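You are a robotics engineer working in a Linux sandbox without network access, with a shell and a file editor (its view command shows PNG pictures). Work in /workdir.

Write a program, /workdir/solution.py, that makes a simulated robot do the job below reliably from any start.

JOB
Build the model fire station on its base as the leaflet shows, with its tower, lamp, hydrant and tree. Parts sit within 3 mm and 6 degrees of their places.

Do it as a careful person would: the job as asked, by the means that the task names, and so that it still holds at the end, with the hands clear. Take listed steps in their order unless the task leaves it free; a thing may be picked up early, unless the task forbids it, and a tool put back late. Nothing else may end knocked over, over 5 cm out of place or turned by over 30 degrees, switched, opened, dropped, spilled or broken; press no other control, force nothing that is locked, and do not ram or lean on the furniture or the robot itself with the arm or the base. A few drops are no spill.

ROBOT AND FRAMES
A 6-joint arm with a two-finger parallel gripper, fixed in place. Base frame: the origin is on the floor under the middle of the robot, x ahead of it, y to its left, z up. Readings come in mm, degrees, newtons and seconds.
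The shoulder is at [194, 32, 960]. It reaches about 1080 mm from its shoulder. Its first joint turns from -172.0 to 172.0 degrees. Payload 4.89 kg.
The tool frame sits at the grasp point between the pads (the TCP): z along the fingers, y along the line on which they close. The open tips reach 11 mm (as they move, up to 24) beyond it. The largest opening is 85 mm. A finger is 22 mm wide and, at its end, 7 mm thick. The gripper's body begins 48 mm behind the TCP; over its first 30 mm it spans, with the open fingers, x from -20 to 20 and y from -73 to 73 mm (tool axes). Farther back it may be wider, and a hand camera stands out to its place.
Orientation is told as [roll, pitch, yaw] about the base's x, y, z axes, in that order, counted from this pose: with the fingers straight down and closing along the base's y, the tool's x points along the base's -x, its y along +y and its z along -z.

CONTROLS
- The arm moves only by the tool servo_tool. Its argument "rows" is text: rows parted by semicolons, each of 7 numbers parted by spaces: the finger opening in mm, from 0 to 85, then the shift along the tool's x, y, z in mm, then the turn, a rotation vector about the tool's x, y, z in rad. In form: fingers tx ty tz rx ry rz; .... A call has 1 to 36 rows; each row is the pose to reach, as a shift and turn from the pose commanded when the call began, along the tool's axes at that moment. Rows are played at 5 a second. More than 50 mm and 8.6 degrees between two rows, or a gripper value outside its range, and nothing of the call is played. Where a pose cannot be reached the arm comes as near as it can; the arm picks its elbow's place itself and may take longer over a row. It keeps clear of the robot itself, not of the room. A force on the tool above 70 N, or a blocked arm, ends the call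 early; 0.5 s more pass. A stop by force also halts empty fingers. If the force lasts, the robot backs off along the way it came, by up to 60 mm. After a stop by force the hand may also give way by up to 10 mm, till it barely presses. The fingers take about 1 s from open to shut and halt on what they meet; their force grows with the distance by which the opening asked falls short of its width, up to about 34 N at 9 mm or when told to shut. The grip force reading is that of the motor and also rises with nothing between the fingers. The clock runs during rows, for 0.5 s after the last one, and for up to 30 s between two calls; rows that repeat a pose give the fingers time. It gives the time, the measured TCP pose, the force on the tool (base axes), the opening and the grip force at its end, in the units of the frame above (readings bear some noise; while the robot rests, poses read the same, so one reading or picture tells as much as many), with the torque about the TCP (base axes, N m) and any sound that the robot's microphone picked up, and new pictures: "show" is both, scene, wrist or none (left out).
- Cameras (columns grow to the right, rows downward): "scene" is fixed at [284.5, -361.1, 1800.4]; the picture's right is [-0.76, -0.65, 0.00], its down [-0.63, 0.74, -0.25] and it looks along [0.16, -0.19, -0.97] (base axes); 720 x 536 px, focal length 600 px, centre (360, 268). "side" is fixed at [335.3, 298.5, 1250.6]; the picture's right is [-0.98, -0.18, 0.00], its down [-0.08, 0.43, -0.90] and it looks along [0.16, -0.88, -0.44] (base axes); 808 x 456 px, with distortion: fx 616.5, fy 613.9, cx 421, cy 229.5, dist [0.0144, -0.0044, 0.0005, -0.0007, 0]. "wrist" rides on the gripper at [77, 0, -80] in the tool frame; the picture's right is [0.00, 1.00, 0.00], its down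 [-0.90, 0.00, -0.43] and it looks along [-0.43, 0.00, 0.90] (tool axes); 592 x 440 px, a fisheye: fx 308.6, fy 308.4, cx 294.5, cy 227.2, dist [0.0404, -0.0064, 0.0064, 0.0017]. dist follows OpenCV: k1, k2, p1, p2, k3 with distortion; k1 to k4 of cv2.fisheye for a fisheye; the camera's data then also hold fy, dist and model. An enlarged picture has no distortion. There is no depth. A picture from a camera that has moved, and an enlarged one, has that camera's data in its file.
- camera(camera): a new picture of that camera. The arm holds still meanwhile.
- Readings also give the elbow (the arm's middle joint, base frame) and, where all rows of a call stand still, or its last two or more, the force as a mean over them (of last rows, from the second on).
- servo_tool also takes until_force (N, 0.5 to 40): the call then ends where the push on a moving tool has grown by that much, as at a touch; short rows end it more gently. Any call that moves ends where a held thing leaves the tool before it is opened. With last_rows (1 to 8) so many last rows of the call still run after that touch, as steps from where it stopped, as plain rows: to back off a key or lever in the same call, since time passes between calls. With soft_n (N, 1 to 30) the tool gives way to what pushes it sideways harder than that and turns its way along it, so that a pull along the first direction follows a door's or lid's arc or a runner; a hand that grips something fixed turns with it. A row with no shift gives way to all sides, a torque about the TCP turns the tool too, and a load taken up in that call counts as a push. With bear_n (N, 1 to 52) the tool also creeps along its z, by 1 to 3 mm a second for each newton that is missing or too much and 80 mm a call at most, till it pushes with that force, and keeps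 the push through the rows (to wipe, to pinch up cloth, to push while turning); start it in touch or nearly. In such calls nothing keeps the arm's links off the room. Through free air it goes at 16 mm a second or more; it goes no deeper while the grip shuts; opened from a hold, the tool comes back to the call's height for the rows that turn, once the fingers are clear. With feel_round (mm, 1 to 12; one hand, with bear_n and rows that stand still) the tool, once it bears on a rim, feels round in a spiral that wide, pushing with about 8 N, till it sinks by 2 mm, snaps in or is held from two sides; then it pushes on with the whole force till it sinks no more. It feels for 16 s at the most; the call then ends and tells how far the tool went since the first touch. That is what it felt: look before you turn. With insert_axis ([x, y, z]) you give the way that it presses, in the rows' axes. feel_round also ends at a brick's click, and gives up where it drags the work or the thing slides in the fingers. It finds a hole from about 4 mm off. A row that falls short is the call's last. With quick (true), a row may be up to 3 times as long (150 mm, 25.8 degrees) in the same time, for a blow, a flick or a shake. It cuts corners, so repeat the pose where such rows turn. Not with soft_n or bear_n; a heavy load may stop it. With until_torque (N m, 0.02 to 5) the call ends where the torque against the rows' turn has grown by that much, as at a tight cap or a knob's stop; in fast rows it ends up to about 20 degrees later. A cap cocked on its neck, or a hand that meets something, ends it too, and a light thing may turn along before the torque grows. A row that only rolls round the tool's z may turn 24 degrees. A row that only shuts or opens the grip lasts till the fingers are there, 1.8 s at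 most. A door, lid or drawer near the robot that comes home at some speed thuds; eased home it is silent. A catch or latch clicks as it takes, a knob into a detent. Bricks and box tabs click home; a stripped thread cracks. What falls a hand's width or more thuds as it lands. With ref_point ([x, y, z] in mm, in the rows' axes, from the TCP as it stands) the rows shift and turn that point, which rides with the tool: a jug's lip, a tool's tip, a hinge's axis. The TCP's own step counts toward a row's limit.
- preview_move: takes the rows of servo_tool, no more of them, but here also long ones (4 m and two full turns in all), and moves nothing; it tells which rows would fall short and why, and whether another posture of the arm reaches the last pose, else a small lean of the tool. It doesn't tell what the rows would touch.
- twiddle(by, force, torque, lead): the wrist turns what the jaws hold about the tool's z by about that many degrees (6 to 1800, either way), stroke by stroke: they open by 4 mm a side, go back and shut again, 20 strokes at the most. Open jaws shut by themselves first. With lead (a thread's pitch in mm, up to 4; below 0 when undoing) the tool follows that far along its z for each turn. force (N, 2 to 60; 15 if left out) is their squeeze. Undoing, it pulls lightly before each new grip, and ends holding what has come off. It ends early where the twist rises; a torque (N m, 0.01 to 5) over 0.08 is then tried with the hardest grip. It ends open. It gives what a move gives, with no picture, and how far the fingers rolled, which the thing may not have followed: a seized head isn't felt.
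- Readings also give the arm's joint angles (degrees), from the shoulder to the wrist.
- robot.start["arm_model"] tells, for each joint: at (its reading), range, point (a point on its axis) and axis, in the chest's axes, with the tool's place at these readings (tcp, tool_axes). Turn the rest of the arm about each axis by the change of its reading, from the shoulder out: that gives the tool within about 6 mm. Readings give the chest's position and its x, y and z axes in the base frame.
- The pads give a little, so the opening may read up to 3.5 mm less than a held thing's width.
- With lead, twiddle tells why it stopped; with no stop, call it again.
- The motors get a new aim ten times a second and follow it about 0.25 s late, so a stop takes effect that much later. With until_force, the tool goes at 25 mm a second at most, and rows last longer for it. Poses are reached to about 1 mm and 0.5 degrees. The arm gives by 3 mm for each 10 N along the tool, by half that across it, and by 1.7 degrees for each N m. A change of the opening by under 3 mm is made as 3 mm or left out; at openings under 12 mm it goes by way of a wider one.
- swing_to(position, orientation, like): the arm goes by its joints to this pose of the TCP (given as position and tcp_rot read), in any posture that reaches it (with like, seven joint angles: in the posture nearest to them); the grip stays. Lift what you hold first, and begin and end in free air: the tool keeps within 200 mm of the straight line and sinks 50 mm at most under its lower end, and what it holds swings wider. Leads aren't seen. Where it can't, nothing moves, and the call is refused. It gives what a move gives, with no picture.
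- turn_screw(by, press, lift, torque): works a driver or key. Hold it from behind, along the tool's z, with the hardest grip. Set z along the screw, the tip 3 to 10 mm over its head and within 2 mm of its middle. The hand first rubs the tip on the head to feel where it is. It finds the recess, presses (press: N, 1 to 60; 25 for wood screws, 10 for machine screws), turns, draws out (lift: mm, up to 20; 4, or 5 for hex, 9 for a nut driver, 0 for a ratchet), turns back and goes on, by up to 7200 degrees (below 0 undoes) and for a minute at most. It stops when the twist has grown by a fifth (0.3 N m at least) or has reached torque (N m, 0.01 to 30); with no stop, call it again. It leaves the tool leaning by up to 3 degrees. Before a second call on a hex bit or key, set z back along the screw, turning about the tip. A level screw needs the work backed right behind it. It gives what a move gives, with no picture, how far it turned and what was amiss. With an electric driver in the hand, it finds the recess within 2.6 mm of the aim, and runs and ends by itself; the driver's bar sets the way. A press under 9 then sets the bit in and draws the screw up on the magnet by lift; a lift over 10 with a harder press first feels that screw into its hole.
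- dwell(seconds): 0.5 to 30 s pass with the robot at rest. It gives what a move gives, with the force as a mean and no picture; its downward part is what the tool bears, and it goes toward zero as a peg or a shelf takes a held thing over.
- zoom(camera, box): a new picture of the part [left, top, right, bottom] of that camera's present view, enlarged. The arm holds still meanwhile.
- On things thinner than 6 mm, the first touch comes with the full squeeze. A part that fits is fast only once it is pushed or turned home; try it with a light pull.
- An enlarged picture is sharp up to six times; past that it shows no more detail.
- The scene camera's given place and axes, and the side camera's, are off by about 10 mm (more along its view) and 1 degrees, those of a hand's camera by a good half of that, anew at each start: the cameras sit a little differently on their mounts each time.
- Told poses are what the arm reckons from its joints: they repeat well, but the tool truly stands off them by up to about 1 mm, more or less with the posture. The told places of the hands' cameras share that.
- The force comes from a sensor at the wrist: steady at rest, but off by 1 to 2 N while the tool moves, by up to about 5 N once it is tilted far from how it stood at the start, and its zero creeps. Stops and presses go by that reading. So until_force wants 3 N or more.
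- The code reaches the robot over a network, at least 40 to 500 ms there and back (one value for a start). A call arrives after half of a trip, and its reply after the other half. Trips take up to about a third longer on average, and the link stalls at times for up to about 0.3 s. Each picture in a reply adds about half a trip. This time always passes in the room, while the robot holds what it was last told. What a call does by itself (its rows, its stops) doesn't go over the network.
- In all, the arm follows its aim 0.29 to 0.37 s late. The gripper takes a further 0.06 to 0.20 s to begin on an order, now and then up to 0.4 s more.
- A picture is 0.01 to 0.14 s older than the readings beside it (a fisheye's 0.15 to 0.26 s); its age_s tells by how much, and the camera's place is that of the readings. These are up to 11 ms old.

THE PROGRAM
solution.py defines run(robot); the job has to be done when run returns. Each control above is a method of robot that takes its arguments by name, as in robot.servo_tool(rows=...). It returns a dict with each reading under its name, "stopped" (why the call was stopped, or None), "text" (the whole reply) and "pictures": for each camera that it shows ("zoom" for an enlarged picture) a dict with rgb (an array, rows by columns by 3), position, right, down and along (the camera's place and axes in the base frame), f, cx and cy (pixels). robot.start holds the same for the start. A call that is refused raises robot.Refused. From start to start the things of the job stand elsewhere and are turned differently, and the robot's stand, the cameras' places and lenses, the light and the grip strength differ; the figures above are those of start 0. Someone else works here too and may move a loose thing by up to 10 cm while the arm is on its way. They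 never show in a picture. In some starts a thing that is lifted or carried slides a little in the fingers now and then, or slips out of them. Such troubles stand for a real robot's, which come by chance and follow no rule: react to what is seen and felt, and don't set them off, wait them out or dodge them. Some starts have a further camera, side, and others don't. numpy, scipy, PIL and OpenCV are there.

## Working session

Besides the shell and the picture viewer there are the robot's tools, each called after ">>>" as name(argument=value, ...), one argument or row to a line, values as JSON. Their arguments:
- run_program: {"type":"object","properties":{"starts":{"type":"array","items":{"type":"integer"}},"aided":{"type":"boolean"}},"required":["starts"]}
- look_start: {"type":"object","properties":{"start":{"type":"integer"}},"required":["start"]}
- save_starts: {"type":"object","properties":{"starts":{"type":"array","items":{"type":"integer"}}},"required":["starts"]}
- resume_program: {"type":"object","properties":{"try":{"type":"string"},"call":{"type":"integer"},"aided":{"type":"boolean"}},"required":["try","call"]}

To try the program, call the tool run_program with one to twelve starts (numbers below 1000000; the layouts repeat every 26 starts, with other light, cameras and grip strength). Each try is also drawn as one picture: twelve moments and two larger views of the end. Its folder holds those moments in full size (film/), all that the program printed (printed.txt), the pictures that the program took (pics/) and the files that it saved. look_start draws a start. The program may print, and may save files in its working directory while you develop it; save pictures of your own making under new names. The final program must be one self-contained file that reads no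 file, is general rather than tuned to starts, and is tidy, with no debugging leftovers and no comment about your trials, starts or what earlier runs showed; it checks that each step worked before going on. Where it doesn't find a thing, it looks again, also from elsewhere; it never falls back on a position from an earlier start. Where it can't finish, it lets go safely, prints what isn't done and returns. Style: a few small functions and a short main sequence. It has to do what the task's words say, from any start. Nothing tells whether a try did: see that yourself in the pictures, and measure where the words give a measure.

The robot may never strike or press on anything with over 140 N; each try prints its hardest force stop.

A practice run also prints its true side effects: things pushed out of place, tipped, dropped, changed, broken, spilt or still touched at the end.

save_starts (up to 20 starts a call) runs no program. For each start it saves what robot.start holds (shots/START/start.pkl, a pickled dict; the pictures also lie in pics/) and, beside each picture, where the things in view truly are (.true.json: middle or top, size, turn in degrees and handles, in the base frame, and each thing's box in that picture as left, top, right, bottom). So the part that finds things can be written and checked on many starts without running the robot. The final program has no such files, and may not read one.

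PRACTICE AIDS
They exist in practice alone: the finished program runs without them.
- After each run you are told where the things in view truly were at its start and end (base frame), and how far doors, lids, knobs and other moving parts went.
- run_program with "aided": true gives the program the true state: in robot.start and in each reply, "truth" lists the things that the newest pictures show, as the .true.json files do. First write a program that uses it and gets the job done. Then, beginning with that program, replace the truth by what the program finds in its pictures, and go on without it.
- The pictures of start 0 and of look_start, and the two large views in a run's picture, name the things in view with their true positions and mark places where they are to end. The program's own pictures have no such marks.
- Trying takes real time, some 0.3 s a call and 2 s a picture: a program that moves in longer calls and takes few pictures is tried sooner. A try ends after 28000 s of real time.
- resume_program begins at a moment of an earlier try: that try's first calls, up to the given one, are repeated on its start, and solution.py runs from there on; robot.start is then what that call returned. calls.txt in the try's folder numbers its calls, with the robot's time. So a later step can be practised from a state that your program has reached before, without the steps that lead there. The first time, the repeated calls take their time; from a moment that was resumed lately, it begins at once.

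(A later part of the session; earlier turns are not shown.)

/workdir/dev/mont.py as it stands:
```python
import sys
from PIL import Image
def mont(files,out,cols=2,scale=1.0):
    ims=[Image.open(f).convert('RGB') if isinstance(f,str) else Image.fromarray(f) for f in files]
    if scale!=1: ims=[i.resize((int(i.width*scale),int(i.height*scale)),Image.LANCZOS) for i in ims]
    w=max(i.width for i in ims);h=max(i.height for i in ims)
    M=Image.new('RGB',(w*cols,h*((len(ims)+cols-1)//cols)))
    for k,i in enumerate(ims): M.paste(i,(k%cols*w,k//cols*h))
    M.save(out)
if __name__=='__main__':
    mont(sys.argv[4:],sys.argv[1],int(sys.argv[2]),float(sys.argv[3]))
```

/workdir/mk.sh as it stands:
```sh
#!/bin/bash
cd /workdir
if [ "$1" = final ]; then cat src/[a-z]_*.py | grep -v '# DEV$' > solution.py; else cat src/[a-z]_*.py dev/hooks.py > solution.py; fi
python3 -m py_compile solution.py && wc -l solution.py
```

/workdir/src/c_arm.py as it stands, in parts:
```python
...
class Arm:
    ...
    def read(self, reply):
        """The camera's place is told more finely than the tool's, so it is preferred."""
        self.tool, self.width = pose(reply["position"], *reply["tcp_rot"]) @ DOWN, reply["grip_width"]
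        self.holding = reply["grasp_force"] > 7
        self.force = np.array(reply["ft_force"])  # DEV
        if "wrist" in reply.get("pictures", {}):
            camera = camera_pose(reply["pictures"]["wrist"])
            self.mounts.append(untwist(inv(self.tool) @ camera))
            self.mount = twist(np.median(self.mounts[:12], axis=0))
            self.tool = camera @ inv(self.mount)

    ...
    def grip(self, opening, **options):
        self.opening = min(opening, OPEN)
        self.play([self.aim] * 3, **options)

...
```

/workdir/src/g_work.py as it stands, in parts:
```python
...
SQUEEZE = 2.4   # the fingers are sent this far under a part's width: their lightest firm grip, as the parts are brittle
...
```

```bash
cd /workdir; cat src/g_work.py src/y_main.py dev/hooks.py dev/rep.py dev/core.py dev/t9.py
```

```text
# ---------------------------------------------------------------- picking and placing

SQUEEZE = 2.4   # the fingers are sent this far under a part's width: their lightest firm grip, as the parts are brittle


class Grasp:
    """hold is the tool's pose in the part's axes, frame that of the point between the pads."""

    def __init__(self, grip, tilt, spot):
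        height, bite, self.width, turn = grip
        aside, past = [(0, bite), (0, 4), (5, 5.5), (7.5, 3.5)][abs(spot)]
        self.frame = pose((0, 0, height), yaw=turn)
        self.hold = self.frame @ pose(pitch=tilt) @ DOWN @ pose((aside * np.sign(spot), 0, past - tips(self.width)))
        self.cost = abs(tilt) / 8 + abs(spot)
        self.loose, self.openings = self.width + 10, [min(self.width + extra, OPEN) for extra in (24, 13, 8)]


def awkwardness(bench, cloud, T, grasp, openings):
    """How tight it is for the hand to come down to T, and the opening that suits best."""
    best = np.inf, None
    if bench.arm.reaches(T) and bench.arm.reaches(moved(T, 40 * UP)):
        for rank, opening in enumerate(openings):
            corners = apply(T, np.vstack([hand(opening).corners, hand(grasp.width).corners]))
            if 1.5 * rank < best[0] and (corners[:, 2] - bench.ground(corners, 2)).min() > .7:
                gaps = (bench.gap(moved(T, rise * UP), opening, cloud) for rise in (0, 20, 45, 75))
                gaps = list(itertools.takewhile(lambda gap: gap > 1.2, gaps))
                if len(gaps) == 4:
                    best = min(best, (1.5 * rank + max(0, 5 - min(gaps)), opening), key=first)
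    return best[0] + abs(bench.arm.joints(T)[5]) / 400, best[1]


def plan(bench, part, goal):
    """The best grasp that suits the part both where it is and at the goal, the two poses as turned to suit it,
    and the opening to come down with; or None."""
    cloud, best = bench.cloud(bench.things(part)), (np.inf, None)
    starts, goals = ([T @ turn for turn in part.turns()] for T in (part.pose, goal))
    grasps = [Grasp(*args) for args in itertools.product(
        part.grips, (0, 12, -12, 22, -22, 30, -30, 38, -38, 45, -45, 54, -54), range(-3, 4))]
    for grasp in sorted(grasps, key=lambda grasp: grasp.cost):
        if grasp.cost < best[0] and hand(grasp.loose).distance(apply(inv(grasp.hold), part.shape.skin)).min() > 1.2:
            cost, end = min(((grasp.cost + awkwardness(bench, cloud, T @ grasp.hold, grasp, [grasp.loose])[0], T)
                             for T in goals), key=first)
            for start in starts:
                if cost + .1 < best[0]:
                    more, opening = awkwardness(bench, cloud, start @ grasp.hold, grasp, grasp.openings)
                    best = min(best, (cost + more, (grasp, start, end, opening)), key=first)
    log("plan", part.name, "cost %.1f" % best[0], best[1] and (fmt(best[1][0].hold), best[1][3]))  # DEV
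    return best[1]


def free_spots(bench, part):
    """Upright poses on the board with much room round them."""
    grid = np.array(list(itertools.product(range(-390, 391, 30), range(-120, 121, 30), [0])))
    points = apply(bench.board.pose, grid)
    room = bench.cloud(bench.things(part)).query(points + 30 * UP)[0].clip(0, 110)
    merit = room - abs(norm((points - bench.arm.shoulder)[:, :2], axis=1) - 650) / 6
    return [pose(grid[k] + rise * UP) for rise in (0, 6) for k in np.argsort(-merit)[:20:4] if room[k] > part.shape.radius]


def measure_hold(bench, part, grasp):
    """Looks at the part in the fingers, where it may have slid or swung between the pads."""
    arm = bench.arm
    if not arm.holding:
        raise Trouble("it slipped out of the fingers")
    part.pose = arm.tool @ inv(grasp.hold)
    views = [bench.look(part.corners())]
    firm, quality = fit(part.shape, part.pose, views, [], spread(.3, .3, .1, .2, .2, .3), 1, grasp.frame)
    slid, better = fit(part.shape, part.pose, views, [], spread(4, .3, 4, .3, 6, .3), 12, grasp.frame)
    log("hold", arm.width, "firm", fmt(inv(part.pose) @ firm), "%.2f slid" % quality, fmt(inv(part.pose) @ slid), "%.2f" % better, off(part))  # DEV
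    part.pose = slid if better > quality + .06 else firm
    shot(views[0], [part], bench)  # DEV
    grasp.hold = inv(part.pose) @ arm.tool


def measure(bench, thing, doubt):
    """Corrects a thing's pose by one more picture, from where the hand is."""
    view = bench.look(thing.corners())
    T, quality = fit(thing.shape, thing.pose, [view], bench.things(thing), doubt, 3)
    log("measure", thing.name, fmt(inv(thing.pose) @ T), "%.2f" % quality, off(thing))  # DEV
    shot(view, [thing], bench)  # DEV
    if quality < .5:
        raise Trouble(f"the {thing.name} is not where it was")
    bench.put(thing, T)


def pick(bench, part, grasp, opening):
    arm = bench.arm
    arm.opening, T = opening, part.pose @ grasp.hold
    bench.approach(moved(T, UP * (part.corners()[:, 2].max() + 12 - apply(T, hand(opening).corners)[:, 2].min())))
    measure(bench, part, spread(1, 1, .1, .1, .1, .3))
    arm.slide(moved(part.pose @ grasp.hold, UP * (arm.aim - T)[2, 3]))
    if not arm.slide(part.pose @ grasp.hold, 4, until_force=6):
        raise Trouble("the fingers met something on the way down")
    arm.grip(grasp.width + 4)
    arm.grip(grasp.width - SQUEEZE, show="wrist")
    log("gripped", arm.width, arm.force, STATE["reply"]["grasp_force"])  # DEV
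    if not arm.holding or arm.width > grasp.width + 3:
        arm.grip(opening)
        raise Trouble("the fingers did not close on it")
    measure(bench, part, spread(1, 1, .3, .5, .5, 1))
    grasp.hold = inv(part.pose) @ arm.tool
    arm.slide(moved(arm.aim, 20 * UP), 5)


def place(bench, part, grasp, support, seat, depth):
    """Lines the held part up over its seat on the support, eases it down that deep and lets go."""
    arm, foot = bench.arm, part.shape.corners[apply(seat, part.shape.corners)[:, 2] < seat[2, 3] + .1]

    def error(tool):
        return norm((apply(tool @ inv(grasp.hold), foot) - apply(support.pose @ seat, foot))[:, :2], axis=1).max() / .35

    def height():
        return (arm.tool @ inv(grasp.hold) - support.pose @ seat)[2, 3]

    def above(by):
        return moved(support.pose @ seat @ grasp.hold, by * UP)

    def lower(to, step, force):
        arm.slide(moved(arm.aim, (to - height()) * UP), step, until_force=force, show="wrist")
        log("  lower", to, fmt(inv(support.pose @ seat) @ arm.tool @ inv(grasp.hold)), arm.force, arm.width, last())  # DEV
        return height()

    part.pose = None
    bench.approach(above(depth + 18), [apply(inv(grasp.hold), part.shape.corners)])
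    for _ in range(4):
        measure_hold(bench, part, grasp)
        if support is not bench.board:
            measure(bench, support, spread(1, 1, .1, .02, .02, .3))
        arm.slide(above(depth + 6))
        arm.settle(above(depth + 3), error)
        log("  settled", fmt(inv(support.pose @ seat) @ arm.tool @ inv(grasp.hold)), arm.force)  # DEV
        if depth > 10 and lower(depth - 3.5, 1, 3.5) < depth - 2:
            lower(4, 5, 10)
        if height() < 14 and lower(-6, .9, 5) < 2.5 and arm.holding:
            arm.grip(grasp.loose)
            part.pose = support.pose @ seat
            arm.slide(moved(arm.aim, 40 * UP), 8, show="wrist")
            return
        arm.slide(moved(arm.aim, (depth + 14 - height()) * UP), 6, show="wrist")
    raise Trouble("it does not go down onto its place")


def carry(bench, part):
    """Takes a part to its place or, if no one grasp does for that, stands it on a free spot."""
    stands = free_spots(bench, part)
    if part in bench.walls and lean(part.pose) < 5:
        stands.insert(0, inv(bench.board.pose) @ part.pose)
        bench.fixtures.append(make_holder())
        bench.fixtures[-1].pose = part.pose
    for support, seat, depth in [(part.on, part.seat, part.depth)] + [(bench.board, seat, 6) for seat in stands]:
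        chosen = plan(bench, part, support.pose @ seat)
        if chosen:
            break
    else:
        raise Trouble("there is no way to grasp it")
    grasp, part.pose, goal, opening = chosen
    home = inv(bench.board.pose) @ part.pose
    pick(bench, part, grasp, opening)
    try:
        place(bench, part, grasp, support, inv(support.pose) @ goal, depth)
    except Trouble:
        part.pose = None
        if bench.arm.holding:
            place(bench, part, grasp, bench.board, home, 11)
        raise


def in_place(part):
    """Whether a part sits well within the tolerances of its place."""
    offset = inv(part.on.pose @ part.seat) @ part.pose
    return (norm(apply(offset, part.shape.middle) - part.shape.middle) < 2.2 and lean(offset) < 4
            and (part.period == ROUND or abs(wrap(heading(offset), part.period)) < 4))


def build(bench, part):
    """Tries until a picture shows the part in its place."""
    for attempt in range(6):
        try:
            if attempt:
                bench.locate(bench.base)
            bench.locate(part)
            if not in_place(part):
                carry(bench, part)
            if in_place(part):
                measure(bench, part, spread(1, 1, .5, .5, .5, 2))
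        except Trouble as trouble:
            print(f"{part.name}: {trouble}")
            log("TROUBLE", part.name, trouble, last(), STATE["reply"]["text"][:200])  # DEV
        bench.withdraw()
        part.built = part.pose is not None and in_place(part)
        if part.built:
            return
    raise Trouble(f"the {part.name} could not be put in")


def run(robot):
    robot = Spy(robot)  # DEV
    bench = Bench(robot)
    try:
        survey(bench)
        for part in bench.parts:
            build(bench, part)
    except (Trouble, robot.Refused) as trouble:
        print("Stopped:", trouble)
    print("Not done:", ", ".join(part.name for part in bench.parts if not part.built) or "nothing")


# DEV hooks
STATE = {"truth": {}, "reply": None, "n": 0}
NAMES = {"base": "diorama base", "long wall": "long brick wall", "left wall": "short brick wall", "right wall": "short brick wall", "left door": "red bay door", "right door": "red bay door", "name wall": "name wall", "roof": "station roof", "tower": "hose tower", "belfry": "belfry", "spire": "green spire", "tree": "model tree", "hydrant": "hydrant", "lamp": "street lamp", "board": "black work board"}
def fmt(T): return '(%.2f %.2f %.2f | %.2f %.2f %.2f)' % (*T[:3, 3], *Rotation.from_matrix(T[:3, :3]).as_euler('xyz', degrees=True))
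def log(*a):
    with open("log.txt", "a") as f: print("[%d %.0f]" % (STATE["n"], STATE.get("clock", 0)), *a, file=f)
def last():
    r = STATE["reply"]
    return [(r["stopped"] or "")[:40]] + [l for l in r["text"].split("\n") if "sound" in l or "heard" in l or "click" in l]
def off(part):
    c = [np.array(t["centre"]) - apply(part.pose, part.shape.middle) for t in STATE.get("now", []) if t["name"] == NAMES[part.name]]
    t = [t for t in STATE.get("now", []) if t["name"] == NAMES[part.name]]
    if not c: return ""
    i = np.argmin(norm(c, axis=1))
    return "TRUE-est %s tilt %s" % (c[i].round(1), t[i]["tilt"])
def shot(view, things, bench):
    im = np.uint8(np.clip(view.image, 0, 255))
    for t in things:
        P = apply(t.pose, t.shape.outline(apply(inv(t.pose), view.eye))[0]); P = P[view.shows(P, bench.things(t))]
        for p in view.pixels(P): cv2.circle(im, tuple(int(v) for v in np.round(p * 16)), 12, (0, 255, 0), -1, cv2.LINE_AA, 4)
    cv2.imwrite("s%04d_%s.jpg" % (STATE["n"], things[-1].name.replace(" ", "")), im[:, :, ::-1])
class Spy:
    def __init__(s, robot):
        s.r, s.start, s.Refused = robot, robot.start, robot.Refused; s.note(robot.start)
    def note(s, r):
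        STATE["reply"] = r; STATE["clock"] = r.get("clock", STATE.get("clock"))
        if r.get("truth"):
            STATE["now"] = r["truth"]
            for t in r["truth"]: STATE["truth"][t["name"], tuple(t["centre"])] = t
        import json
        with open("replies.txt", "a") as f: f.write(json.dumps({"n": STATE["n"], **{k: v for k, v in r.items() if k != "pictures"}}, default=lambda a: np.asarray(a).tolist()) + "\n")
        return r
    def __getattr__(s, name):
        def call(**k):
            STATE["n"] += 1; STATE["zooms"] = STATE.get("zooms", 0) + (name == "zoom")
            return s.note(getattr(s.r, name)(**k))
        return call
import sys,re,json,glob
import numpy as np
num=lambda s:[float(v) for v in re.findall(r'-?\d+\.?\d*',s)]
for run in sys.argv[1:]:
    print('==',run)
    L=open(run+'/log.txt').read().split('\n'); qs=[]
    for l in L:
        w=l.split(' ')
        if len(w)<3 or not l.startswith('['): continue
        k=w[2] or w[4]; P=[np.array(num(p)) for p in re.findall(r'\((-?[\d. -]+\|[\d. -]+)\)',l)]; show=False
        te=re.search(r'TRUE-est \[([^\]]*)\]',l); te=np.array(num(te.group(1))) if te else np.zeros(3)
        if 'spire' in l or abs(te[2]+3)<.8: te[2]=0
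        bad=np.linalg.norm(te)>2.2
        if k=='find': show=bad or 'False' in l or (num(l.split("(")[0])[-1]<.55)
        elif k=='hold':
            q=[float(v) for v in re.findall(r'\) (\d\.\d\d)',l)]; show=bad or q[1]>q[0]+.04 or q[0]<.68
        elif k=='measure':
            q=float(re.findall(r'\) (\d\.\d\d)',l)[0]); show=bad or q<.62 or abs(P[0][:3]).max()>1.2 or abs(P[0][3:]).max()>2
        elif k=='lower':
            to=float(w[5]); show=(to>0 and P[0][2]>to+1.2) or (to<0 and abs(P[0][2])>1.6)
        elif k=='plan': show='inf' in l or num(l.split('cost')[1])[0]>7
        elif k=='calibrated': show=float(w[-1])<.72
        elif k in('settled','gripped','board','rough'): show=False
        else: show=True
        if show: print('  ',l[:230].replace("'",""))
    try: R=[json.loads(l) for l in open(run+'/replies.txt')]
    except Exception: continue
    for r in R:
        t=[l[:90] for l in r.get('text','').split('\n') if any(w in l for w in ('heard','left the','slid','out of reach','blocked'))]
        if t: print('   call',r['n'],t)
import glob,os,sys,time
os.environ['OMP_NUM_THREADS']='1'
exec(compile(''.join(open(f).read() for f in sorted(glob.glob('/workdir/src/[a-x]_*.py'))),'sol','exec'))
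from util import load,mont,pickle
from types import SimpleNamespace as NS
def mkview(c,X=(np.eye(4),1),gain=1.,width=85):
    M=twist(np.r_[76.8,0,-79.2,0,0,0]); M[:3,:3]=Rotation.from_matrix(np.c_[[0,1,0],[-.9026,0,-.4305],[-.4305,0,.9026]]).as_matrix()
    v=View(c,NS(width=width,tool=camera_pose(c)@inv(M)),gain,*X); v.rgb=c['rgb']; return v
def draw(v,items,others=(),scale=1):
    im=cv2.resize(np.uint8(np.clip(getattr(v,'rgb',v.image),0,255)),None,fx=scale,fy=scale,interpolation=cv2.INTER_CUBIC)
    for sh,T in items:
        P=apply(T,sh.outline(apply(inv(T),v.eye))[0]); P=P[v.shows(P,others)]
        for p in v.pixels(P): cv2.circle(im,tuple(np.round(((p+.5)*scale-.5)*16).astype(int)),12,(0,255,0),-1,cv2.LINE_AA,4)
    return im
def fmt(T): return '(%.2f %.2f %.2f | %.2f %.2f %.2f)'%(*T[:3,3],*Rotation.from_matrix(T[:3,:3]).as_euler('xyz',degrees=True))
def kit():
    base=make_base(); parts=make_walls(base)+make_tops(base)+make_street(base)
    board=make_board()
    return board,base,parts
def zooms(run): return sorted(glob.glob(f'/workdir/runs/{run}/pics/*zoom.png'),key=lambda f:int(os.path.basename(f).split('_')[0]))
RUNS=['015_start%d'%s for s in (0,16,17,21,22,92,123,20)]
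import json
exec(open('/workdir/dev/hooks.py').read().split('def fmt')[0])
def truth(run,first=True):
    out={}
    for l in open(f'/workdir/runs/{run}/replies.txt'):
        for t in json.loads(l).get('truth') or []: out[t['name'],tuple(t['centre'])]=t
    return list(out.values())
def err(p,T,tr):
    c=apply(T,p.shape.middle-(3*UP if p.name=='spire' else 0)); t=min([t for t in tr if t['name']==NAMES[p.name]],key=lambda t:norm(t['centre']-c))
    return '%-10s d=%-18s yaw %5.1f tilt %4.1f/%-2d'%(p.name,(c-t['centre']).round(1),wrap(heading(T)-t['yaw'],p.period)*(p.period>15),lean(T),t['tilt']),norm(c-t['centre'])
LOG=[]; VERBOSE=[False]
def log(*a):
    LOG.append(a)
    if VERBOSE[0]: print(*a)
def off(p): return ''
def shot(*a): pass
# offline planning over all layouts
from core import *
NAMES_=NAMES
for s in map(int,sys.argv[1:]):
    d=pickle.load(open(f'../shots/{s}/start.pkl','rb'))
    tr=list({(t['name'],tuple(t['centre'])):t for f in glob.glob(f'../shots/{s}/pics/*.true.json') for t in json.load(open(f))['things']}.values())
    b=Bench(NS(start=d)); w=[t for t in tr if t['name']=='long brick wall'][0]
    b.board.pose=b.fixtures[0].pose=pose([*w['centre'][:2],747.8],yaw=w['yaw'])@pose((245,-130,0))
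    for p in [b.base]+b.parts:
        c=[t for t in tr if t['name']==NAMES[p.name]]
        if not c: print('missing',p.name); continue
        t=c[0]; tr.remove(t); p.pose=pose((*t['centre'][:2],t['foot_top_z'][0]-.2),yaw=t['yaw'])
        if t['tilt']>60: p.pose=p.rested(pose((417,-293,745),90,0,-91),b.ground)
        elif t['tilt']>3:
            m=p.shape.middle-(3*UP if p.name=='spire' else 0); p.pose=pose(t['centre'],pitch=-t['tilt'])@pose(yaw=t['yaw'])@pose(-m)
    out=[]; t0=time.time()
    for p in b.parts:
        if p.pose is not None:
            t1=time.time(); c=plan(b,p,p.on.pose@p.seat); cost=float(LOG[-1][2].split()[1])
            if cost>5: out.append((p.name,cost,LOG[-1][3] and (LOG[-1][3][0].split('|')[1].split()[1],LOG[-1][3][1]),'%.0fs'%(time.time()-t1)))
            if not c:
                for seat in free_spots(b,p):
                    c=plan(b,p,b.board.pose@seat)
                    if c: out.append(('via',seat[:3,3],LOG[-1][2:])); break
        p.pose=p.on.pose@p.seat
    print(s,'%.0fs'%(time.time()-t0),out,flush=True)
```

```bash
cd /workdir; git init -q . 2>/dev/null; printf 'runs\nshots\npics\nstart0\n__pycache__\n*.png\n*.pkl\n' > .gitignore; git add -A >/dev/null 2>&1; git -c user.name=x -c user.email=x@x commit -qm base 2>&1 | tail -1; cp -r src /tmp/src_v1
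python3 - <<'E'
import re
p='src/g_work.py'; s=open(p).read()
s=s.replace('arm.grip(grasp.width - SQUEEZE, show="wrist")','arm.grip((grasp.width - SQUEEZE) * (grasp.width > 8), show="wrist")')
open(p,'w').write(s)
p='src/c_arm.py'; s=open(p).read()
s=s.replace('reply["grasp_force"] > 7','reply["grasp_force"] > 7 and self.width > 2')
open(p,'w').write(s)
E
./mk.sh
```

```text
bash: line 179: git: command not found
1103 solution.py
```

View /workdir/start0/pics/000_scene.png

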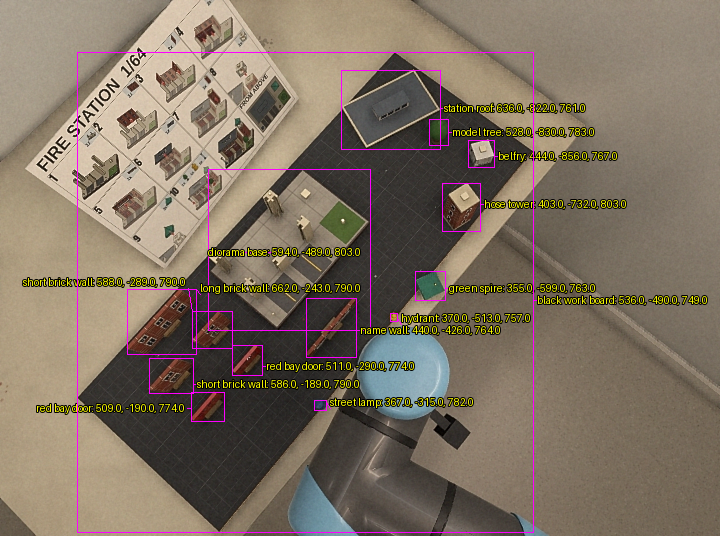

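```bash
cd /workdir; grep -n "grasp_force\"\] > 7\|grasp.width > 8" solution.py; ls /tmp/src_v1
```

```text
321:        self.holding = reply["grasp_force"] > 7 and self.width > 2
954:    arm.grip((grasp.width - SQUEEZE) * (grasp.width > 8), show="wrist")
a_geom.py
b_kit.py
c_arm.py
d_vision.py
f_bench.py
g_work.py
y_main.py
```

>>> run_program(
  starts=[19,104],
)

```text
start 19: the program ran to its end; ended at 697 s after 341 calls; force stops 0; side effects: none; picture: runs/022_start19/film.png
truly, at the start (base frame, mm): diorama base middle [491.0, -577.0, 803.0], turned -90.0 degrees; long brick wall middle [563.0, -332.0, 790.0], turned -90.0 degrees; short brick wall middle [488.0, -377.0, 790.0], turned -90.0 degrees; short brick wall middle [488.0, -277.0, 790.0], turned -90.0 degrees; red bay door middle [411.0, -377.0, 774.0], turned -90.0 degrees; red bay door middle [411.0, -277.0, 774.0], turned -90.0 degrees; name wall middle [338.0, -512.0, 764.0], turned -90.0 degrees; station roof middle [505.0, -926.0, 761.0], turned 85.0 degrees; hose tower middle [376.0, -917.0, 803.0], turned 14.0 degrees; belfry middle [394.0, -795.0, 767.0], turned 126.0 degrees; green spire middle [257.0, -770.0, 764.0], turned 133.0 degrees; street lamp middle [312.0, -293.0, 782.0], turned -10.0 degrees; hydrant middle [384.0, -543.0, 757.0], turned -33.0 degrees; model tree middle [460.0, -768.0, 783.0], turned -3.0 degrees
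truly, at the end (base frame, mm): diorama base middle [491.0, -577.0, 803.0], turned -90.0 degrees; long brick wall middle [553.0, -542.0, 810.0], turned -90.0 degrees; short brick wall middle [515.0, -472.0, 810.0], turned 0.0 degrees; short brick wall middle [515.0, -612.0, 810.0], turned 0.0 degrees; red bay door middle [476.0, -507.0, 794.0], turned -89.0 degrees; red bay door middle [442.0, -579.0, 771.0], turned 176.0 degrees; name wall middle [338.0, -512.0, 764.0], turned -90.0 degrees; station roof middle [505.0, -926.0, 761.0], turned 85.0 degrees; hose tower middle [376.0, -917.0, 803.0], turned 14.0 degrees; belfry middle [394.0, -795.0, 767.0], turned 126.0 degrees; green spire middle [257.0, -770.0, 764.0], turned 133.0 degrees; street lamp middle [312.0, -293.0, 782.0], turned -10.0 degrees; hydrant middle [384.0, -543.0, 757.0], turned -33.0 degrees; model tree middle [460.0, -768.0, 783.0], turned -3.0 degrees
right door: it slipped out of the fingers
right door: the right door was not found
right door: the right door was not found
right door: the right door was not found
right door: the right door was not found
right door: the right door was not found
Stopped: the right door could not be put in
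Not done: right door, name wall, roof, tower, belfry, spire, tree, hydrant, lamp

start 104: the program ran to its end; ended at 655 s after 279 calls; force stops 0; side effects: none; picture: runs/022_start104/film.png
truly, at the start (base frame, mm): diorama base middle [594.0, -489.0, 803.0], turned -89.0 degrees; long brick wall middle [662.0, -243.0, 790.0], turned -89.0 degrees; short brick wall middle [588.0, -289.0, 790.0], turned -89.0 degrees; short brick wall middle [586.0, -189.0, 790.0], turned -89.0 degrees; red bay door middle [511.0, -290.0, 774.0], turned -89.0 degrees; red bay door middle [509.0, -190.0, 774.0], turned -89.0 degrees; name wall middle [440.0, -426.0, 764.0], turned -89.0 degrees; station roof middle [636.0, -822.0, 761.0], turned 70.0 degrees; hose tower middle [402.0, -732.0, 803.0], turned -106.0 degrees; belfry middle [443.0, -856.0, 767.0], turned -34.0 degrees; green spire middle [354.0, -599.0, 763.0], turned -113.0 degrees; street lamp middle [367.0, -315.0, 782.0], turned 110.0 degrees; hydrant middle [370.0, -513.0, 757.0], turned -38.0 degrees; model tree middle [528.0, -830.0, 783.0], turned -94.0 degrees
truly, at the end (base frame, mm): diorama base middle [594.0, -489.0, 803.0], turned -89.0 degrees; long brick wall middle [655.0, -453.0, 810.0], turned -89.0 degrees; short brick wall middle [616.0, -383.0, 810.0], turned 1.0 degrees; short brick wall middle [618.0, -524.0, 810.0], turned 1.0 degrees; red bay door middle [578.0, -419.0, 794.0], turned -89.0 degrees; red bay door middle [579.0, -489.0, 794.0], turned -89.0 degrees; name wall middle [578.0, -454.0, 836.0], turned -89.0 degrees; station roof middle [635.0, -825.0, 761.0], turned 69.0 degrees; hose tower middle [402.0, -732.0, 803.0], turned -106.0 degrees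; belfry middle [443.0, -856.0, 767.0], turned -34.0 degrees; green spire middle [354.0, -599.0, 763.0], turned -112.0 degrees; street lamp middle [367.0, -315.0, 782.0], turned 110.0 degrees; hydrant middle [370.0, -513.0, 757.0], turned -38.0 degrees; model tree middle [528.0, -830.0, 783.0], turned -94.0 degrees; black work board middle [536.0, -490.0, 749.0], turned -89.0 degrees; leaflet middle [864.0, -509.0, 873.0], turned -84.0 degrees
roof: the fingers did not close on it
roof: the fingers did not close on it
roof: the fingers did not close on it
roof: the fingers did not close on it
roof: the fingers did not close on it
roof: the fingers did not close on it
Stopped: the roof could not be put in
Not done: roof, tower, belfry, spire, tree, hydrant, lamp
```

```bash
cd /workdir; python3 dev/rep.py runs/022_start19 | head -20; grep -A8 "plan roof" runs/022_start104/log.txt | head -30 | cut -c1-200; grep gripped runs/022_start104/log.txt runs/022_start19/log.txt | cut -c1-120
```

```text
== runs/022_start19
   [18 36] find spire 4 0.66 False
   [18 36] find belfry 4 0.66 False
   [104 215]   lower 80.5 (-1.13 0.16 87.74 | 0.01 0.59 0.04) [-0.2  0.1  0.5] 6.1 [stopped in row 4: the force on the tool ]
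   [106 217] hold 6.1 firm (0.03 0.36 -0.01 | 0.13 -0.05 -0.07) 0.86 slid (4.10 0.48 -2.97 | 0.26 -3.92 -0.09) 0.95 
   [114 232]   lower -6 (-0.38 -0.06 2.14 | -0.04 -0.10 0.08) [0.1 0.4 0.2] 6.1 [stopped in row 7: the force on the tool ]
   [165 323] hold 6.1 firm (0.08 -0.25 -0.00 | -0.12 -0.01 -0.00) 0.81 slid (2.78 -0.36 -6.14 | -0.37 -4.15 0.07) 0.90 
   [170 331]   lower 4 (0.84 -0.13 54.20 | -0.03 0.18 -0.19) [ 0.1  0.7 -0.4] 6.1 [stopped in row 8: the force on the tool ]
   [182 350]   lower 4 (0.61 0.06 52.83 | 0.21 0.02 0.16) [-0.5  0.3  0.7] 6.1 [stopped in row 9: the force on the tool ]
   [194 371]   lower -6 (-0.48 0.51 -6.58 | 0.27 0.16 -0.05) [-0.3  0.8  0.3] 0.0 []
   [195 375] TROUBLE right door it slipped out of the fingers [] clock: 375.2
   [200 383] find base 2 0.52 ((490.98 -577.42 747.89 | -0.00 -0.00 -89.84), )
   [208 406] find right door 4 0.40 False
   [216 421] find right door 4 0.40 False
   [224 436] find right door 4 0.40 False
   [224 436] TROUBLE right door the right door was not found [] 1.15 times; it has an f, cx and cy of its own
   [229 447] find base 2 0.51 ((490.81 -577.36 748.09 | -0.00 -0.00 -89.82), )
   [237 470] find right door 4 0.40 False
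   [245 486] find right door 4 0.40 False
   [253 503] find right door 4 0.40 False
[185 380] plan roof cost 5.0 ('(-0.00 -5.97 28.35 | -180.00 30.00 -90.00)', 85)
[188 393] measure roof (1.14 0.54 0.03 | -0.01 -0.01 -0.10) 0.52 
[192 404] gripped 70.1 [0.6 0.7 2.3] 4.2
[193 406] TROUBLE roof the fingers did not close on it [''] clock: 406.2
position: [630.2, -821.1, 774.8]
tcp_rot: [0.1, -30.0, -20.6]
ft_force: [0.5, 0.2, 1.3]
mean force: [0.41, 0.13, 1.31]
ft_torque: [-0.01, 0.16, 0.0]
--
[202 432] plan roof cost 5.0 ('(-0.00 -5.97 28.35 | -180.00 30.00 -90.00)', 85)
[205 442] measure roof (0.01 -0.54 0.16 | -0.02 0.01 -0.06) 0.71 
[209 453] gripped 70.1 [-0.4 -0.5  1.2] 4.3
[210 455] TROUBLE roof the fingers did not close on it [''] clock: 455.2
position: [629.0, -821.4, 776.2]
tcp_rot: [0.0, -30.1, -20.5]
ft_force: [0.4, 0.2, 1.0]
mean force: [0.25, 0.02, 1.17]
ft_torque: [-0.03, 0.14, 0.02]
--
[219 486] plan roof cost 5.0 ('(-0.00 -5.97 28.35 | -180.00 30.00 -90.00)', 85)
[222 498] measure roof (0.40 -0.57 0.11 | -0.03 0.03 -0.06) 0.72 
[226 505] gripped 70.1 [0.8 0.5 1.7] 4.6
[227 506] TROUBLE roof the fingers did not close on it [''] clock: 506.4
position: [629.1, -821.8, 776.3]
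tcp_rot: [-0.1, -30.2, -20.7]
ft_force: [0.8, 0.7, 1.4]
mean force: [0.73, 0.56, 1.4]
ft_torque: [-0.07, 0.22, -0.03]
--
runs/022_start104/log.txt:[29 91] gripped 6.1 [-0.1  0.5  0.5] 20.1
runs/022_start104/log.txt:[56 140] gripped 6.1 [-0.2  0.2  0.1] 20.2
runs/022_start104/log.txt:[82 190] gripped 6.1 [-0.4 -0.3  0.1] 20.2
runs/022_start104/log.txt:[111 245] gripped 6.1 [0.1 0.1 0.3] 19.7
runs/022_start104/log.txt:[137 293] gripped 6.1 [ 0.1  0.3 -0.1] 19.7
runs/022_start104/log.txt:[164 344] gripped 6.1 [0.1 0.2 0.6] 19.7
runs/022_start104/log.txt:[192 404] gripped 70.1 [0.6 0.7 2.3] 4.2
runs/022_start104/log.txt:[209 453] gripped 70.1 [-0.4 -0.5  1.2] 4.3
runs/022_start104/log.txt:[226 505] gripped 70.1 [0.8 0.5 1.7] 4.6
runs/022_start104/log.txt:[243 559] gripped 70.1 [0.3 0.4 1.3] 4.8
runs/022_start104/log.txt:[260 604] gripped 70.1 [ 0.5 -0.1  1.2] 4.7
runs/022_start104/log.txt:[277 651] gripped 70.1 [0.8 1.2 1.3] 5.0
runs/022_start19/log.txt:[29 88] gripped 6.1 [ 0.1  0.1 -0.3] 19.7
runs/022_start19/log.txt:[60 141] gripped 6.1 [-0.8  0.6  0.4] 19.7
runs/022_start19/log.txt:[90 195] gripped 6.1 [-0.3  1.   0.4] 19.4
runs/022_start19/log.txt:[129 263] gripped 6.1 [-0.3 -0.4  0.7] 20.0
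runs/022_start19/log.txt:[160 316] gripped 6.1 [0.3 0.3 0.7] 20.1
```

```bash
cd /workdir; for r in runs/020_* runs/016_* ; do echo $r $(grep gripped $r/log.txt | awk '{print $4"/"$NF}'); done; sed -n '/^\[15[0-9]/,/^\[195/p' runs/022_start19/log.txt | cut -c1-190; python3 - <<'E'
import json
R=[json.loads(l) for l in open('runs/022_start104/replies.txt')]
for r in R[189:194]: print(r['n'],r['grip_width'],r['grasp_force'],r['text'][:700].replace('\n',' | '))
E
sed -n 190,195p runs/022_start104/calls.txt | cut -c1-250
```

```text
runs/020_start16 6.0/36.6 6.0/36.4 6.0/36.5 6.0/36.7 6.0/36.5 6.0/36.0 69.6/17.5 38.0/17.1 34.0/17.8 40.0/17.7 34.0/17.5 12.4/17.5 12.4/17.7 13.6/19.3
runs/020_start19 6.1/4.6 6.1/5.9 6.1/6.2 6.1/5.4 6.1/4.3 6.1/6.4
runs/020_start2 5.9/39.4 5.9/39.3 5.9/38.9 5.9/39.3 5.9/39.3 5.9/39.2 69.4/19.1 37.8/18.5 33.9/18.0 40.2/19.0 35.1/17.7 12.5/17.0 13.7/17.9
runs/020_start20 6.1/32.6 6.1/32.1 6.1/32.5 6.1/32.8 6.1/32.9 6.1/32.7 27.6/19.1 38.0/19.1 34.0/20.0 40.1/18.4 34.4/17.2 12.0/17.4 13.1/17.0
runs/020_start22 6.1/36.0 6.1/35.0 6.1/35.9 6.1/35.6 6.1/35.1 6.1/35.1 6.1/35.4 70.1/17.9 38.1/17.0 33.9/18.6 40.0/17.7 35.5/18.0 12.5/17.7 13.1/19.1
runs/020_start5 5.9/33.8 5.9/33.3 5.9/33.2 5.9/33.3 5.9/33.7 5.9/33.6 70.1/20.5 38.1/20.0 34.1/19.7 40.0/20.1 34.7/20.0 12.4/18.5 13.6/20.8
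runs/020_start53 6.0/43.5 6.0/43.1 6.0/43.5 6.0/43.4 3.2/0.1
runs/020_start79 6.0/39.7 6.0/38.9 6.0/38.7 6.0/38.8 6.0/39.4 6.0/39.3 28.0/18.2 38.0/18.8 34.0/18.9 40.0/19.7 35.6/18.0 12.0/18.0 13.6/19.8
runs/016_start1
[153 302] find right door 2 0.86 ('(410.23 -277.73 747.72 | 0.00 0.00 90.36)', '')
[153 302] plan right door cost 1.0 ('(-0.00 0.00 59.95 | 180.00 0.00 180.00)', 30)
[156 309] measure right door (-0.13 0.05 0.00 | 0.00 0.00 -0.18) 0.97 
[160 316] gripped 6.1 [0.3 0.3 0.7] 20.1
[161 316] measure right door (-0.29 0.12 0.01 | -0.30 -0.05 -0.17) 0.98 
[165 323] hold 6.1 firm (0.08 -0.25 -0.00 | -0.12 -0.01 -0.00) 0.81 slid (2.78 -0.36 -6.14 | -0.37 -4.15 0.07) 0.90 
[166 323] measure base (-0.12 -0.23 0.03 | -0.01 -0.01 0.05) 0.73 
[168 327]   settled (-0.27 -0.05 87.24 | 0.09 0.15 -0.12) [ 1.2 -0.5  0.5]
[169 329]   lower 80.5 (0.31 -0.29 80.18 | -0.09 0.19 -0.18) [-0.4  0.   0.4] 6.1 ['']
[170 331]   lower 4 (0.84 -0.13 54.20 | -0.03 0.18 -0.19) [ 0.1  0.7 -0.4] 6.1 ['stopped in row 8: the force on the tool ']
[172 334] hold 6.1 firm (0.08 -0.01 0.01 | -0.06 0.04 -0.01) 0.89 slid (-2.37 -0.07 -1.89 | -0.17 3.66 0.04) 0.87 
[173 334] measure base (0.02 0.30 0.01 | -0.01 -0.00 0.01) 0.67 
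[180 345]   settled (0.01 0.11 86.47 | 0.21 -0.00 0.15) [-0.3  0.1 -1. ]
[181 347]   lower 80.5 (-0.58 0.10 80.44 | 0.20 0.10 0.16) [0.2 1.1 0.1] 6.1 ['']
[182 350]   lower 4 (0.61 0.06 52.83 | 0.21 0.02 0.16) [-0.5  0.3  0.7] 6.1 ['stopped in row 9: the force on the tool ']
[184 352] hold 3.2 firm (-0.10 0.23 -0.00 | 0.21 -0.02 -0.04) 0.83 slid (-7.96 0.57 0.02 | 0.49 6.36 -0.18) 0.82 
[185 352] measure base (-0.15 -0.26 0.02 | -0.00 -0.00 0.00) 0.66 
[191 361]   settled (0.04 0.32 87.30 | 0.28 0.18 -0.06) [ 0.1 -0.2  0.4]
[192 363]   lower 80.5 (0.48 0.40 80.51 | 0.27 0.16 -0.05) [ 0.1 -0.2  0.9] 0.0 ['']
[193 368]   lower 4 (-0.59 0.67 3.41 | 0.27 0.17 -0.07) [0.1 0.7 0.4] 0.0 ['']
[194 371]   lower -6 (-0.48 0.51 -6.58 | 0.27 0.16 -0.05) [-0.3  0.8  0.3] 0.0 ['']
[195 375] TROUBLE right door it slipped out of the fingers [''] clock: 375.2
189 85.1 0.1 clock: 394.4 | position: [630.8, -820.9, 797.7] | tcp_rot: [0.1, -30.0, -20.6] | ft_force: [0.5, 0.5, 1.1] | ft_torque: [-0.06, 0.16, 0.0] | grip_width: 85.1 | grasp_force: 0.1 | joint angles: [-68.1, 78.0, 0.0, 23.5, 122.6, 68.4, -43.4] | elbow: [221.8, -382.8, 1048.8] | joints allow a turn about the tool's z of: [210.0, -130.0] | chest position: [-0.1, -0.1, 960.0] | chest axes: [[1.0, 0.0, 0.0], [0.0, 1.0, 0.0], [0.0, 0.0, 1.0]]
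190 85.1 0.0 clock: 396.6 | position: [630.2, -821.3, 774.5] | tcp_rot: [0.1, -30.0, -20.6] | ft_force: [0.4, 0.0, 1.3] | ft_torque: [0.0, 0.17, 0.02] | grip_width: 85.1 | grasp_force: 0.0 | joint angles: [-68.1, 79.6, 0.0, 23.5, 124.3, 68.3, -43.4] | elbow: [222.1, -384.7, 1036.9] | joints allow a turn about the tool's z of: [210.0, -130.0] | chest position: [-0.1, -0.1, 960.0] | chest axes: [[1.0, 0.0, 0.0], [0.0, 1.0, 0.0], [0.0, 0.0, 1.0]]
191 74.4 0.0 clock: 398.2 | position: [630.3, -821.2, 774.5] | tcp_rot: [0.1, -30.0, -20.6] | ft_force: [0.5, -0.4, 1.2] | mean force: [0.28, -0.09, 1.42] | ft_torque: [0.06, 0.16, 0.06] | grip_width: 74.4 | grasp_force: 0.0 | joint angles: [-68.1, 79.6, 0.0, 23.5, 124.3, 68.3, -43.4] | elbow: [222.1, -384.7, 1036.9] | joints allow a turn about the tool's z of: [210.0, -130.0] | chest position: [-0.1, -0.1, 960.0] | chest axes: [[1.0, 0.0, 0.0], [0.0, 1.0, 0.0], [0.0, 0.0, 1.0]]
192 70.1 4.2 clock: 404.3 | position: [630.2, -821.1, 774.8] | tcp_rot: [0.1, -30.0, -20.6] | ft_force: [0.6, 0.7, 2.3] | mean force: [0.5, 0.65, 2.1] | ft_torque: [-0.01, 0.13, 0.03] | grip_width: 70.1 | grasp_force: 4.2 | joint angles: [-68.1, 79.5, 0.0, 23.6, 124.3, 68.3, -43.4] | elbow: [222.1, -384.7, 1036.9] | joints allow a turn about the tool's z of: [210.0, -130.0] | chest position: [-0.1, -0.1, 960.0] | chest axes: [[1.0, 0.0, 0.0], [0.0, 1.0, 0.0], [0.0, 0.0, 1.0]]
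193 85.1 0.0 clock: 406.2 | position: [630.2, -821.1, 774.8] | tcp_rot: [0.1, -30.0, -20.6] | ft_force: [0.5, 0.2, 1.3] | mean force: [0.41, 0.13, 1.31] | ft_torque: [-0.01, 0.16, 0.0] | grip_width: 85.1 | grasp_force: 0.0 | joint angles: [-68.1, 79.5, 0.0, 23.6, 124.3, 68.3, -43.4] | elbow: [222.1, -384.7, 1036.9] | joints allow a turn about the tool's z of: [210.0, -130.0] | chest position: [-0.1, -0.1, 960.0] | chest axes: [[1.0, 0.0, 0.0], [0.0, 1.0, 0.0], [0.0, 0.0, 1.0]]
190 396.6 s servo_tool
191 398.2 s servo_tool
192 404.3 s servo_tool
193 406.2 s servo_tool
194 408.2 s servo_tool
195 412.2 s servo_toolgrep: runs/016_start1/log.txt: No such file or directory
```

```bash
cd /workdir; python3 dev/mont.py /tmp/m.png 3 0.8 runs/022_start19/s0161_*.jpg runs/022_start19/s0165_*.jpg runs/022_start19/s0172_*.jpg runs/022_start19/s0184_*.jpg runs/022_start19/s0106_*.jpg $(ls runs/022_start19/s009[4-6]_*wall*.jpg | head -1); sed -n '/^\[9[0-9]/,/^\[116/p' runs/022_start19/log.txt | cut -c1-170; grep -h "hold" runs/020_start79/log.txt | cut -c1-200
```

```text
[90 195] gripped 6.1 [-0.3  1.   0.4] 19.4
[91 195] measure right wall (0.15 -0.34 0.01 | 0.21 -0.15 -0.19) 0.96 
[95 203] hold 6.1 firm (-0.16 -0.33 -0.00 | -0.17 0.04 -0.00) 0.95 slid (-0.21 -0.38 -4.16 | -0.26 -1.00 -0.00) 0.98 
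[96 203] measure base (-0.16 0.07 -0.02 | 0.00 -0.01 -0.04) 0.80 
[103 214]   settled (-0.13 0.03 87.62 | 0.09 0.15 0.15) [0.5 0.8 5.8]
[104 215]   lower 80.5 (-1.13 0.16 87.74 | 0.01 0.59 0.04) [-0.2  0.1  0.5] 6.1 ['stopped in row 4: the force on the tool ']
[106 217] hold 6.1 firm (0.03 0.36 -0.01 | 0.13 -0.05 -0.07) 0.86 slid (4.10 0.48 -2.97 | 0.26 -3.92 -0.09) 0.95 
[107 217] measure base (-0.14 -0.10 0.00 | 0.00 -0.00 0.00) 0.79 
[111 223]   settled (-0.12 -0.44 86.66 | -0.06 -0.04 0.03) [ 0.   0.7 -0.8]
[112 225]   lower 80.5 (-0.07 -0.07 80.62 | -0.01 -0.08 0.05) [-0.5  0.8 -0.1] 6.1 ['']
[113 230]   lower 4 (-0.52 -0.12 3.38 | -0.02 -0.05 0.08) [-0.1  0.6 -0.3] 6.1 ['']
[114 232]   lower -6 (-0.38 -0.06 2.14 | -0.04 -0.10 0.08) [0.1 0.4 0.2] 6.1 ['stopped in row 7: the force on the tool ']
[117 235] measure right wall (-0.03 -0.05 0.06 | 0.02 -0.08 0.38) 0.96 
[122 245] find left door 2 0.75 ('(410.42 -377.92 747.51 | -0.00 -0.00 -89.78)', '')
[122 245] plan left door cost 1.0 ('(-0.00 0.00 59.95 | 180.00 0.00 180.00)', 30)
[125 256] measure left door (-0.32 0.21 0.01 | -0.01 0.00 -0.06) 0.99 
[129 263] gripped 6.1 [-0.3 -0.4  0.7] 20.0
[130 263] measure left door (-0.27 -0.21 0.02 | -0.49 0.07 -0.26) 0.97 
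[134 269] hold 6.1 firm (0.06 0.08 0.00 | 0.04 0.00 0.00) 0.95 slid (0.30 0.09 -0.79 | 0.06 0.18 0.01) 0.96 
[135 269] measure base (-0.10 0.18 -0.02 | -0.00 -0.00 -0.04) 0.84 
[142 280]   settled (-0.19 0.02 87.60 | 0.00 0.03 0.16) [ 0.3 -0.1 -0.4]
[143 283]   lower 80.5 (-0.17 0.04 79.22 | -0.00 0.01 0.19) [-0.8  0.4 -0.3] 6.1 ['']
[144 287]   lower 4 (-0.03 -0.07 4.51 | -0.02 0.02 0.17) [-0.5  0.6  0. ] 6.1 ['']
[145 289]   lower -6 (-0.08 0.18 -0.37 | -0.01 0.08 0.19) [-0.5  0.5  0.3] 6.1 ['stopped in row 10: the force on the tool']
[148 293] measure left door (0.09 0.14 0.09 | -0.03 0.00 0.51) 1.00 
[153 302] find right door 2 0.86 ('(410.23 -277.73 747.72 | 0.00 0.00 90.36)', '')
[153 302] plan right door cost 1.0 ('(-0.00 0.00 59.95 | 180.00 0.00 180.00)', 30)
[156 309] measure right door (-0.13 0.05 0.00 | 0.00 0.00 -0.18) 0.97 
[160 316] gripped 6.1 [0.3 0.3 0.7] 20.1
[161 316] measure right door (-0.29 0.12 0.01 | -0.30 -0.05 -0.17) 0.98 
[165 323] hold 6.1 firm (0.08 -0.25 -0.00 | -0.12 -0.01 -0.00) 0.81 slid (2.78 -0.36 -6.14 | -0.37 -4.15 0.07) 0.90 
[166 323] measure base (-0.12 -0.23 0.03 | -0.01 -0.01 0.05) 0.73 
[168 327]   settled (-0.27 -0.05 87.24 | 0.09 0.15 -0.12) [ 1.2 -0.5  0.5]
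[169 329]   lower 80.5 (0.31 -0.29 80.18 | -0.09 0.19 -0.18) [-0.4  0.   0.4] 6.1 ['']
[170 331]   lower 4 (0.84 -0.13 54.20 | -0.03 0.18 -0.19) [ 0.1  0.7 -0.4] 6.1 ['stopped in row 8: the force on the tool ']
[172 334] hold 6.1 firm (0.08 -0.01 0.01 | -0.06 0.04 -0.01) 0.89 slid (-2.37 -0.07 -1.89 | -0.17 3.66 0.04) 0.87 
[173 334] measure base (0.02 0.30 0.01 | -0.01 -0.00 0.01) 0.67 
[180 345]   settled (0.01 0.11 86.47 | 0.21 -0.00 0.15) [-0.3  0.1 -1. ]
[181 347]   lower 80.5 (-0.58 0.10 80.44 | 0.20 0.10 0.16) [0.2 1.1 0.1] 6.1 ['']
[182 350]   lower 4 (0.61 0.06 52.83 | 0.21 0.02 0.16) [-0.5  0.3  0.7] 6.1 ['stopped in row 9: the force on the tool ']
[184 352] hold 3.2 firm (-0.10 0.23 -0.00 | 0.21 -0.02 -0.04) 0.83 slid (-7.96 0.57 0.02 | 0.49 6.36 -0.18) 0.82 
[185 352] measure base (-0.15 -0.26 0.02 | -0.00 -0.00 0.00) 0.66 
[191 361]   settled (0.04 0.32 87.30 | 0.28 0.18 -0.06) [ 0.1 -0.2  0.4]
[192 363]   lower 80.5 (0.48 0.40 80.51 | 0.27 0.16 -0.05) [ 0.1 -0.2  0.9] 0.0 ['']
[193 368]   lower 4 (-0.59 0.67 3.41 | 0.27 0.17 -0.07) [0.1 0.7 0.4] 0.0 ['']
[194 371]   lower -6 (-0.48 0.51 -6.58 | 0.27 0.16 -0.05) [-0.3  0.8  0.3] 0.0 ['']
[195 375] TROUBLE right door it slipped out of the fingers [''] clock: 375.2
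position: [476.3, -579.1, 932.5]
tcp_rot: [0.9, 4.6, -89.6]
ft_force: [-0.5, -0.2, -0.5]
ft_torque: [-0.01, -0.07, 0.0]
grip_width: 0.0
grasp_force: 17.5
joint angles: [-66.1, 35.0, 0.0, 
[200 383] find base 2 0.52 ('(490.98 -577.42 747.89 | -0.00 -0.00 -89.84)', '')
[208 406] find right door 4 0.40 False
[216 421] find right door 4 0.40 False
[224 436] find right door 4 0.40 False
[224 436] TROUBLE right door the right door was not found [''] 1.15 times; it has an f, cx and cy of its own
[229 447] find base 2 0.51 ('(490.81 -577.36 748.09 | -0.00 -0.00 -89.82)', '')
[237 470] find right door 4 0.40 False
[245 486] find right door 4 0.40 False
[253 503] find right door 4 0.40 False
[253 503] TROUBLE right door the right door was not found [''] 1.15 times; it has an f, cx and cy of its own
[258 514] find base 2 0.51 ('(490.92 -577.37 747.84 | -0.00 -0.00 -89.82)', '')
[266 537] find right door 4 0.40 False
[274 552] find right door 4 0.40 False
[282 567] find right door 4 0.40 False
[282 567] TROUBLE right door the right door was not found [''] 1.15 times; it has an f, cx and cy of its own
[287 578] find base 2 0.52 ('(490.91 -577.28 747.96 | -0.00 -0.00 -89.81)', '')
[295 601] find right door 4 0.40 False
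[303 616] find right door 4 0.40 False
[311 631] find right door 4 0.40 False
[311 631] TROUBLE right door the right door was not found [''] 1.14 times; it has an f, cx and cy of its own
[316 642] find base 2 0.48 ('(490.82 -577.07 748.16 | -0.00 0.00 -89.80)', '')
[324 665] find right door 4 0.40 False
[332 680] find right door 4 0.40 False
[340 695] find right door 4 0.40 False
[340 695] TROUBLE right door the right door was not found [''] 1.15 times; it has an f, cx and cy of its own
[34 103] hold 6.0 firm (-0.01 0.22 0.00 | 0.17 -0.02 -0.04) 0.85 slid (-0.20 0.25 2.15 | 0.15 -0.21 -0.13) 0.85 TRUE-est [ 0.7  0.7 -0.4] tilt 0
[60 154] hold 6.0 firm (0.20 -0.06 0.01 | 0.05 -0.04 0.09) 0.87 slid (0.02 -0.07 0.75 | 0.05 1.40 0.13) 0.86 TRUE-est [ 1.2  0.5 -0.1] tilt 0
[89 213] hold 6.0 firm (0.18 -0.14 0.01 | -0.05 -0.04 0.07) 0.87 slid (-0.42 -0.12 2.02 | -0.04 1.24 0.10) 0.87 TRUE-est [ 0.9  0.3 -0.7] tilt 0
[118 270] hold 6.0 firm (0.10 0.01 0.00 | -0.02 -0.02 -0.03) 0.93 slid (0.69 -0.05 -1.37 | 0.01 0.20 -0.03) 0.93 TRUE-est [ 0.6 -0.1 -0.5] tilt 0
[146 324] hold 6.0 firm (0.13 0.01 0.00 | 0.08 -0.05 0.01) 0.91 slid (1.06 -0.07 -1.86 | 0.14 0.12 0.05) 0.91 TRUE-est [ 0.5 -0.1 -1.4] tilt 0
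[172 377] hold 6.0 firm (-0.02 0.02 0.00 | 0.07 -0.02 -0.10) 0.82 slid (0.19 0.08 0.93 | 0.10 -0.62 -0.06) 0.82 TRUE-est [ 0.4 -0.2 -0.5] tilt 0
[199 433] hold 28.0 firm (-0.04 0.18 0.08 | 0.01 0.06 0.01) 0.78 slid (-0.05 0.18 0.19 | 0.00 0.00 0.01) 0.78 TRUE-est [ 1.3  0.  -0. ] tilt 0
[211 452] hold 28.0 firm (0.20 0.03 0.05 | -0.01 0.19 0.05) 0.20 slid (-0.02 -0.02 -2.70 | -0.10 -0.16 0.11) 0.77 TRUE-est [ 0.7 -0.1 -3.2] tilt 0
[238 509] hold 38.0 firm (-0.02 -0.00 0.02 | -0.02 0.02 0.03) 0.90 slid (-0.06 -0.01 0.24 | -0.03 -0.04 0.03) 0.89 TRUE-est [ 1.4 -0.  -0.2] tilt 0
[262 561] hold 34.0 firm (-0.79 0.11 -0.16 | -0.01 -0.28 0.04) 0.74 slid (-0.51 0.04 -1.85 | 0.01 0.63 -0.03) 0.88 TRUE-est [ 1.1  0.9 -2.5] tilt 1
[289 617] hold 40.0 firm (-0.07 -0.00 0.05 | 0.03 -0.03 -0.03) 0.87 slid (-0.22 0.00 0.24 | 0.04 -0.12 -0.05) 0.86 TRUE-est [ 0.7  0.4 -4.6] tilt 0
[316 679] hold 35.6 firm (-0.05 -0.01 0.02 | 0.01 0.01 0.01) 0.78 slid (-0.54 0.04 1.03 | -0.06 -0.31 0.00) 0.80 TRUE-est [ 0.3  0.3 -1. ] tilt 0
[354 802] hold 12.0 firm (0.00 -0.03 0.03 | -0.01 0.03 0.00) 0.91 slid (-1.20 0.02 0.57 | -0.01 0.84 -0.00) 0.92 TRUE-est [ 0.9 -0.  -0.8] tilt 0
[379 863] hold 13.6 firm (-0.12 -0.26 -0.00 | -0.18 0.07 0.00) 0.87 slid (-0.08 -0.28 -0.14 | -0.22 0.15 0.00) 0.87 TRUE-est [ 1.   0.2 -1. ] tilt 1
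```

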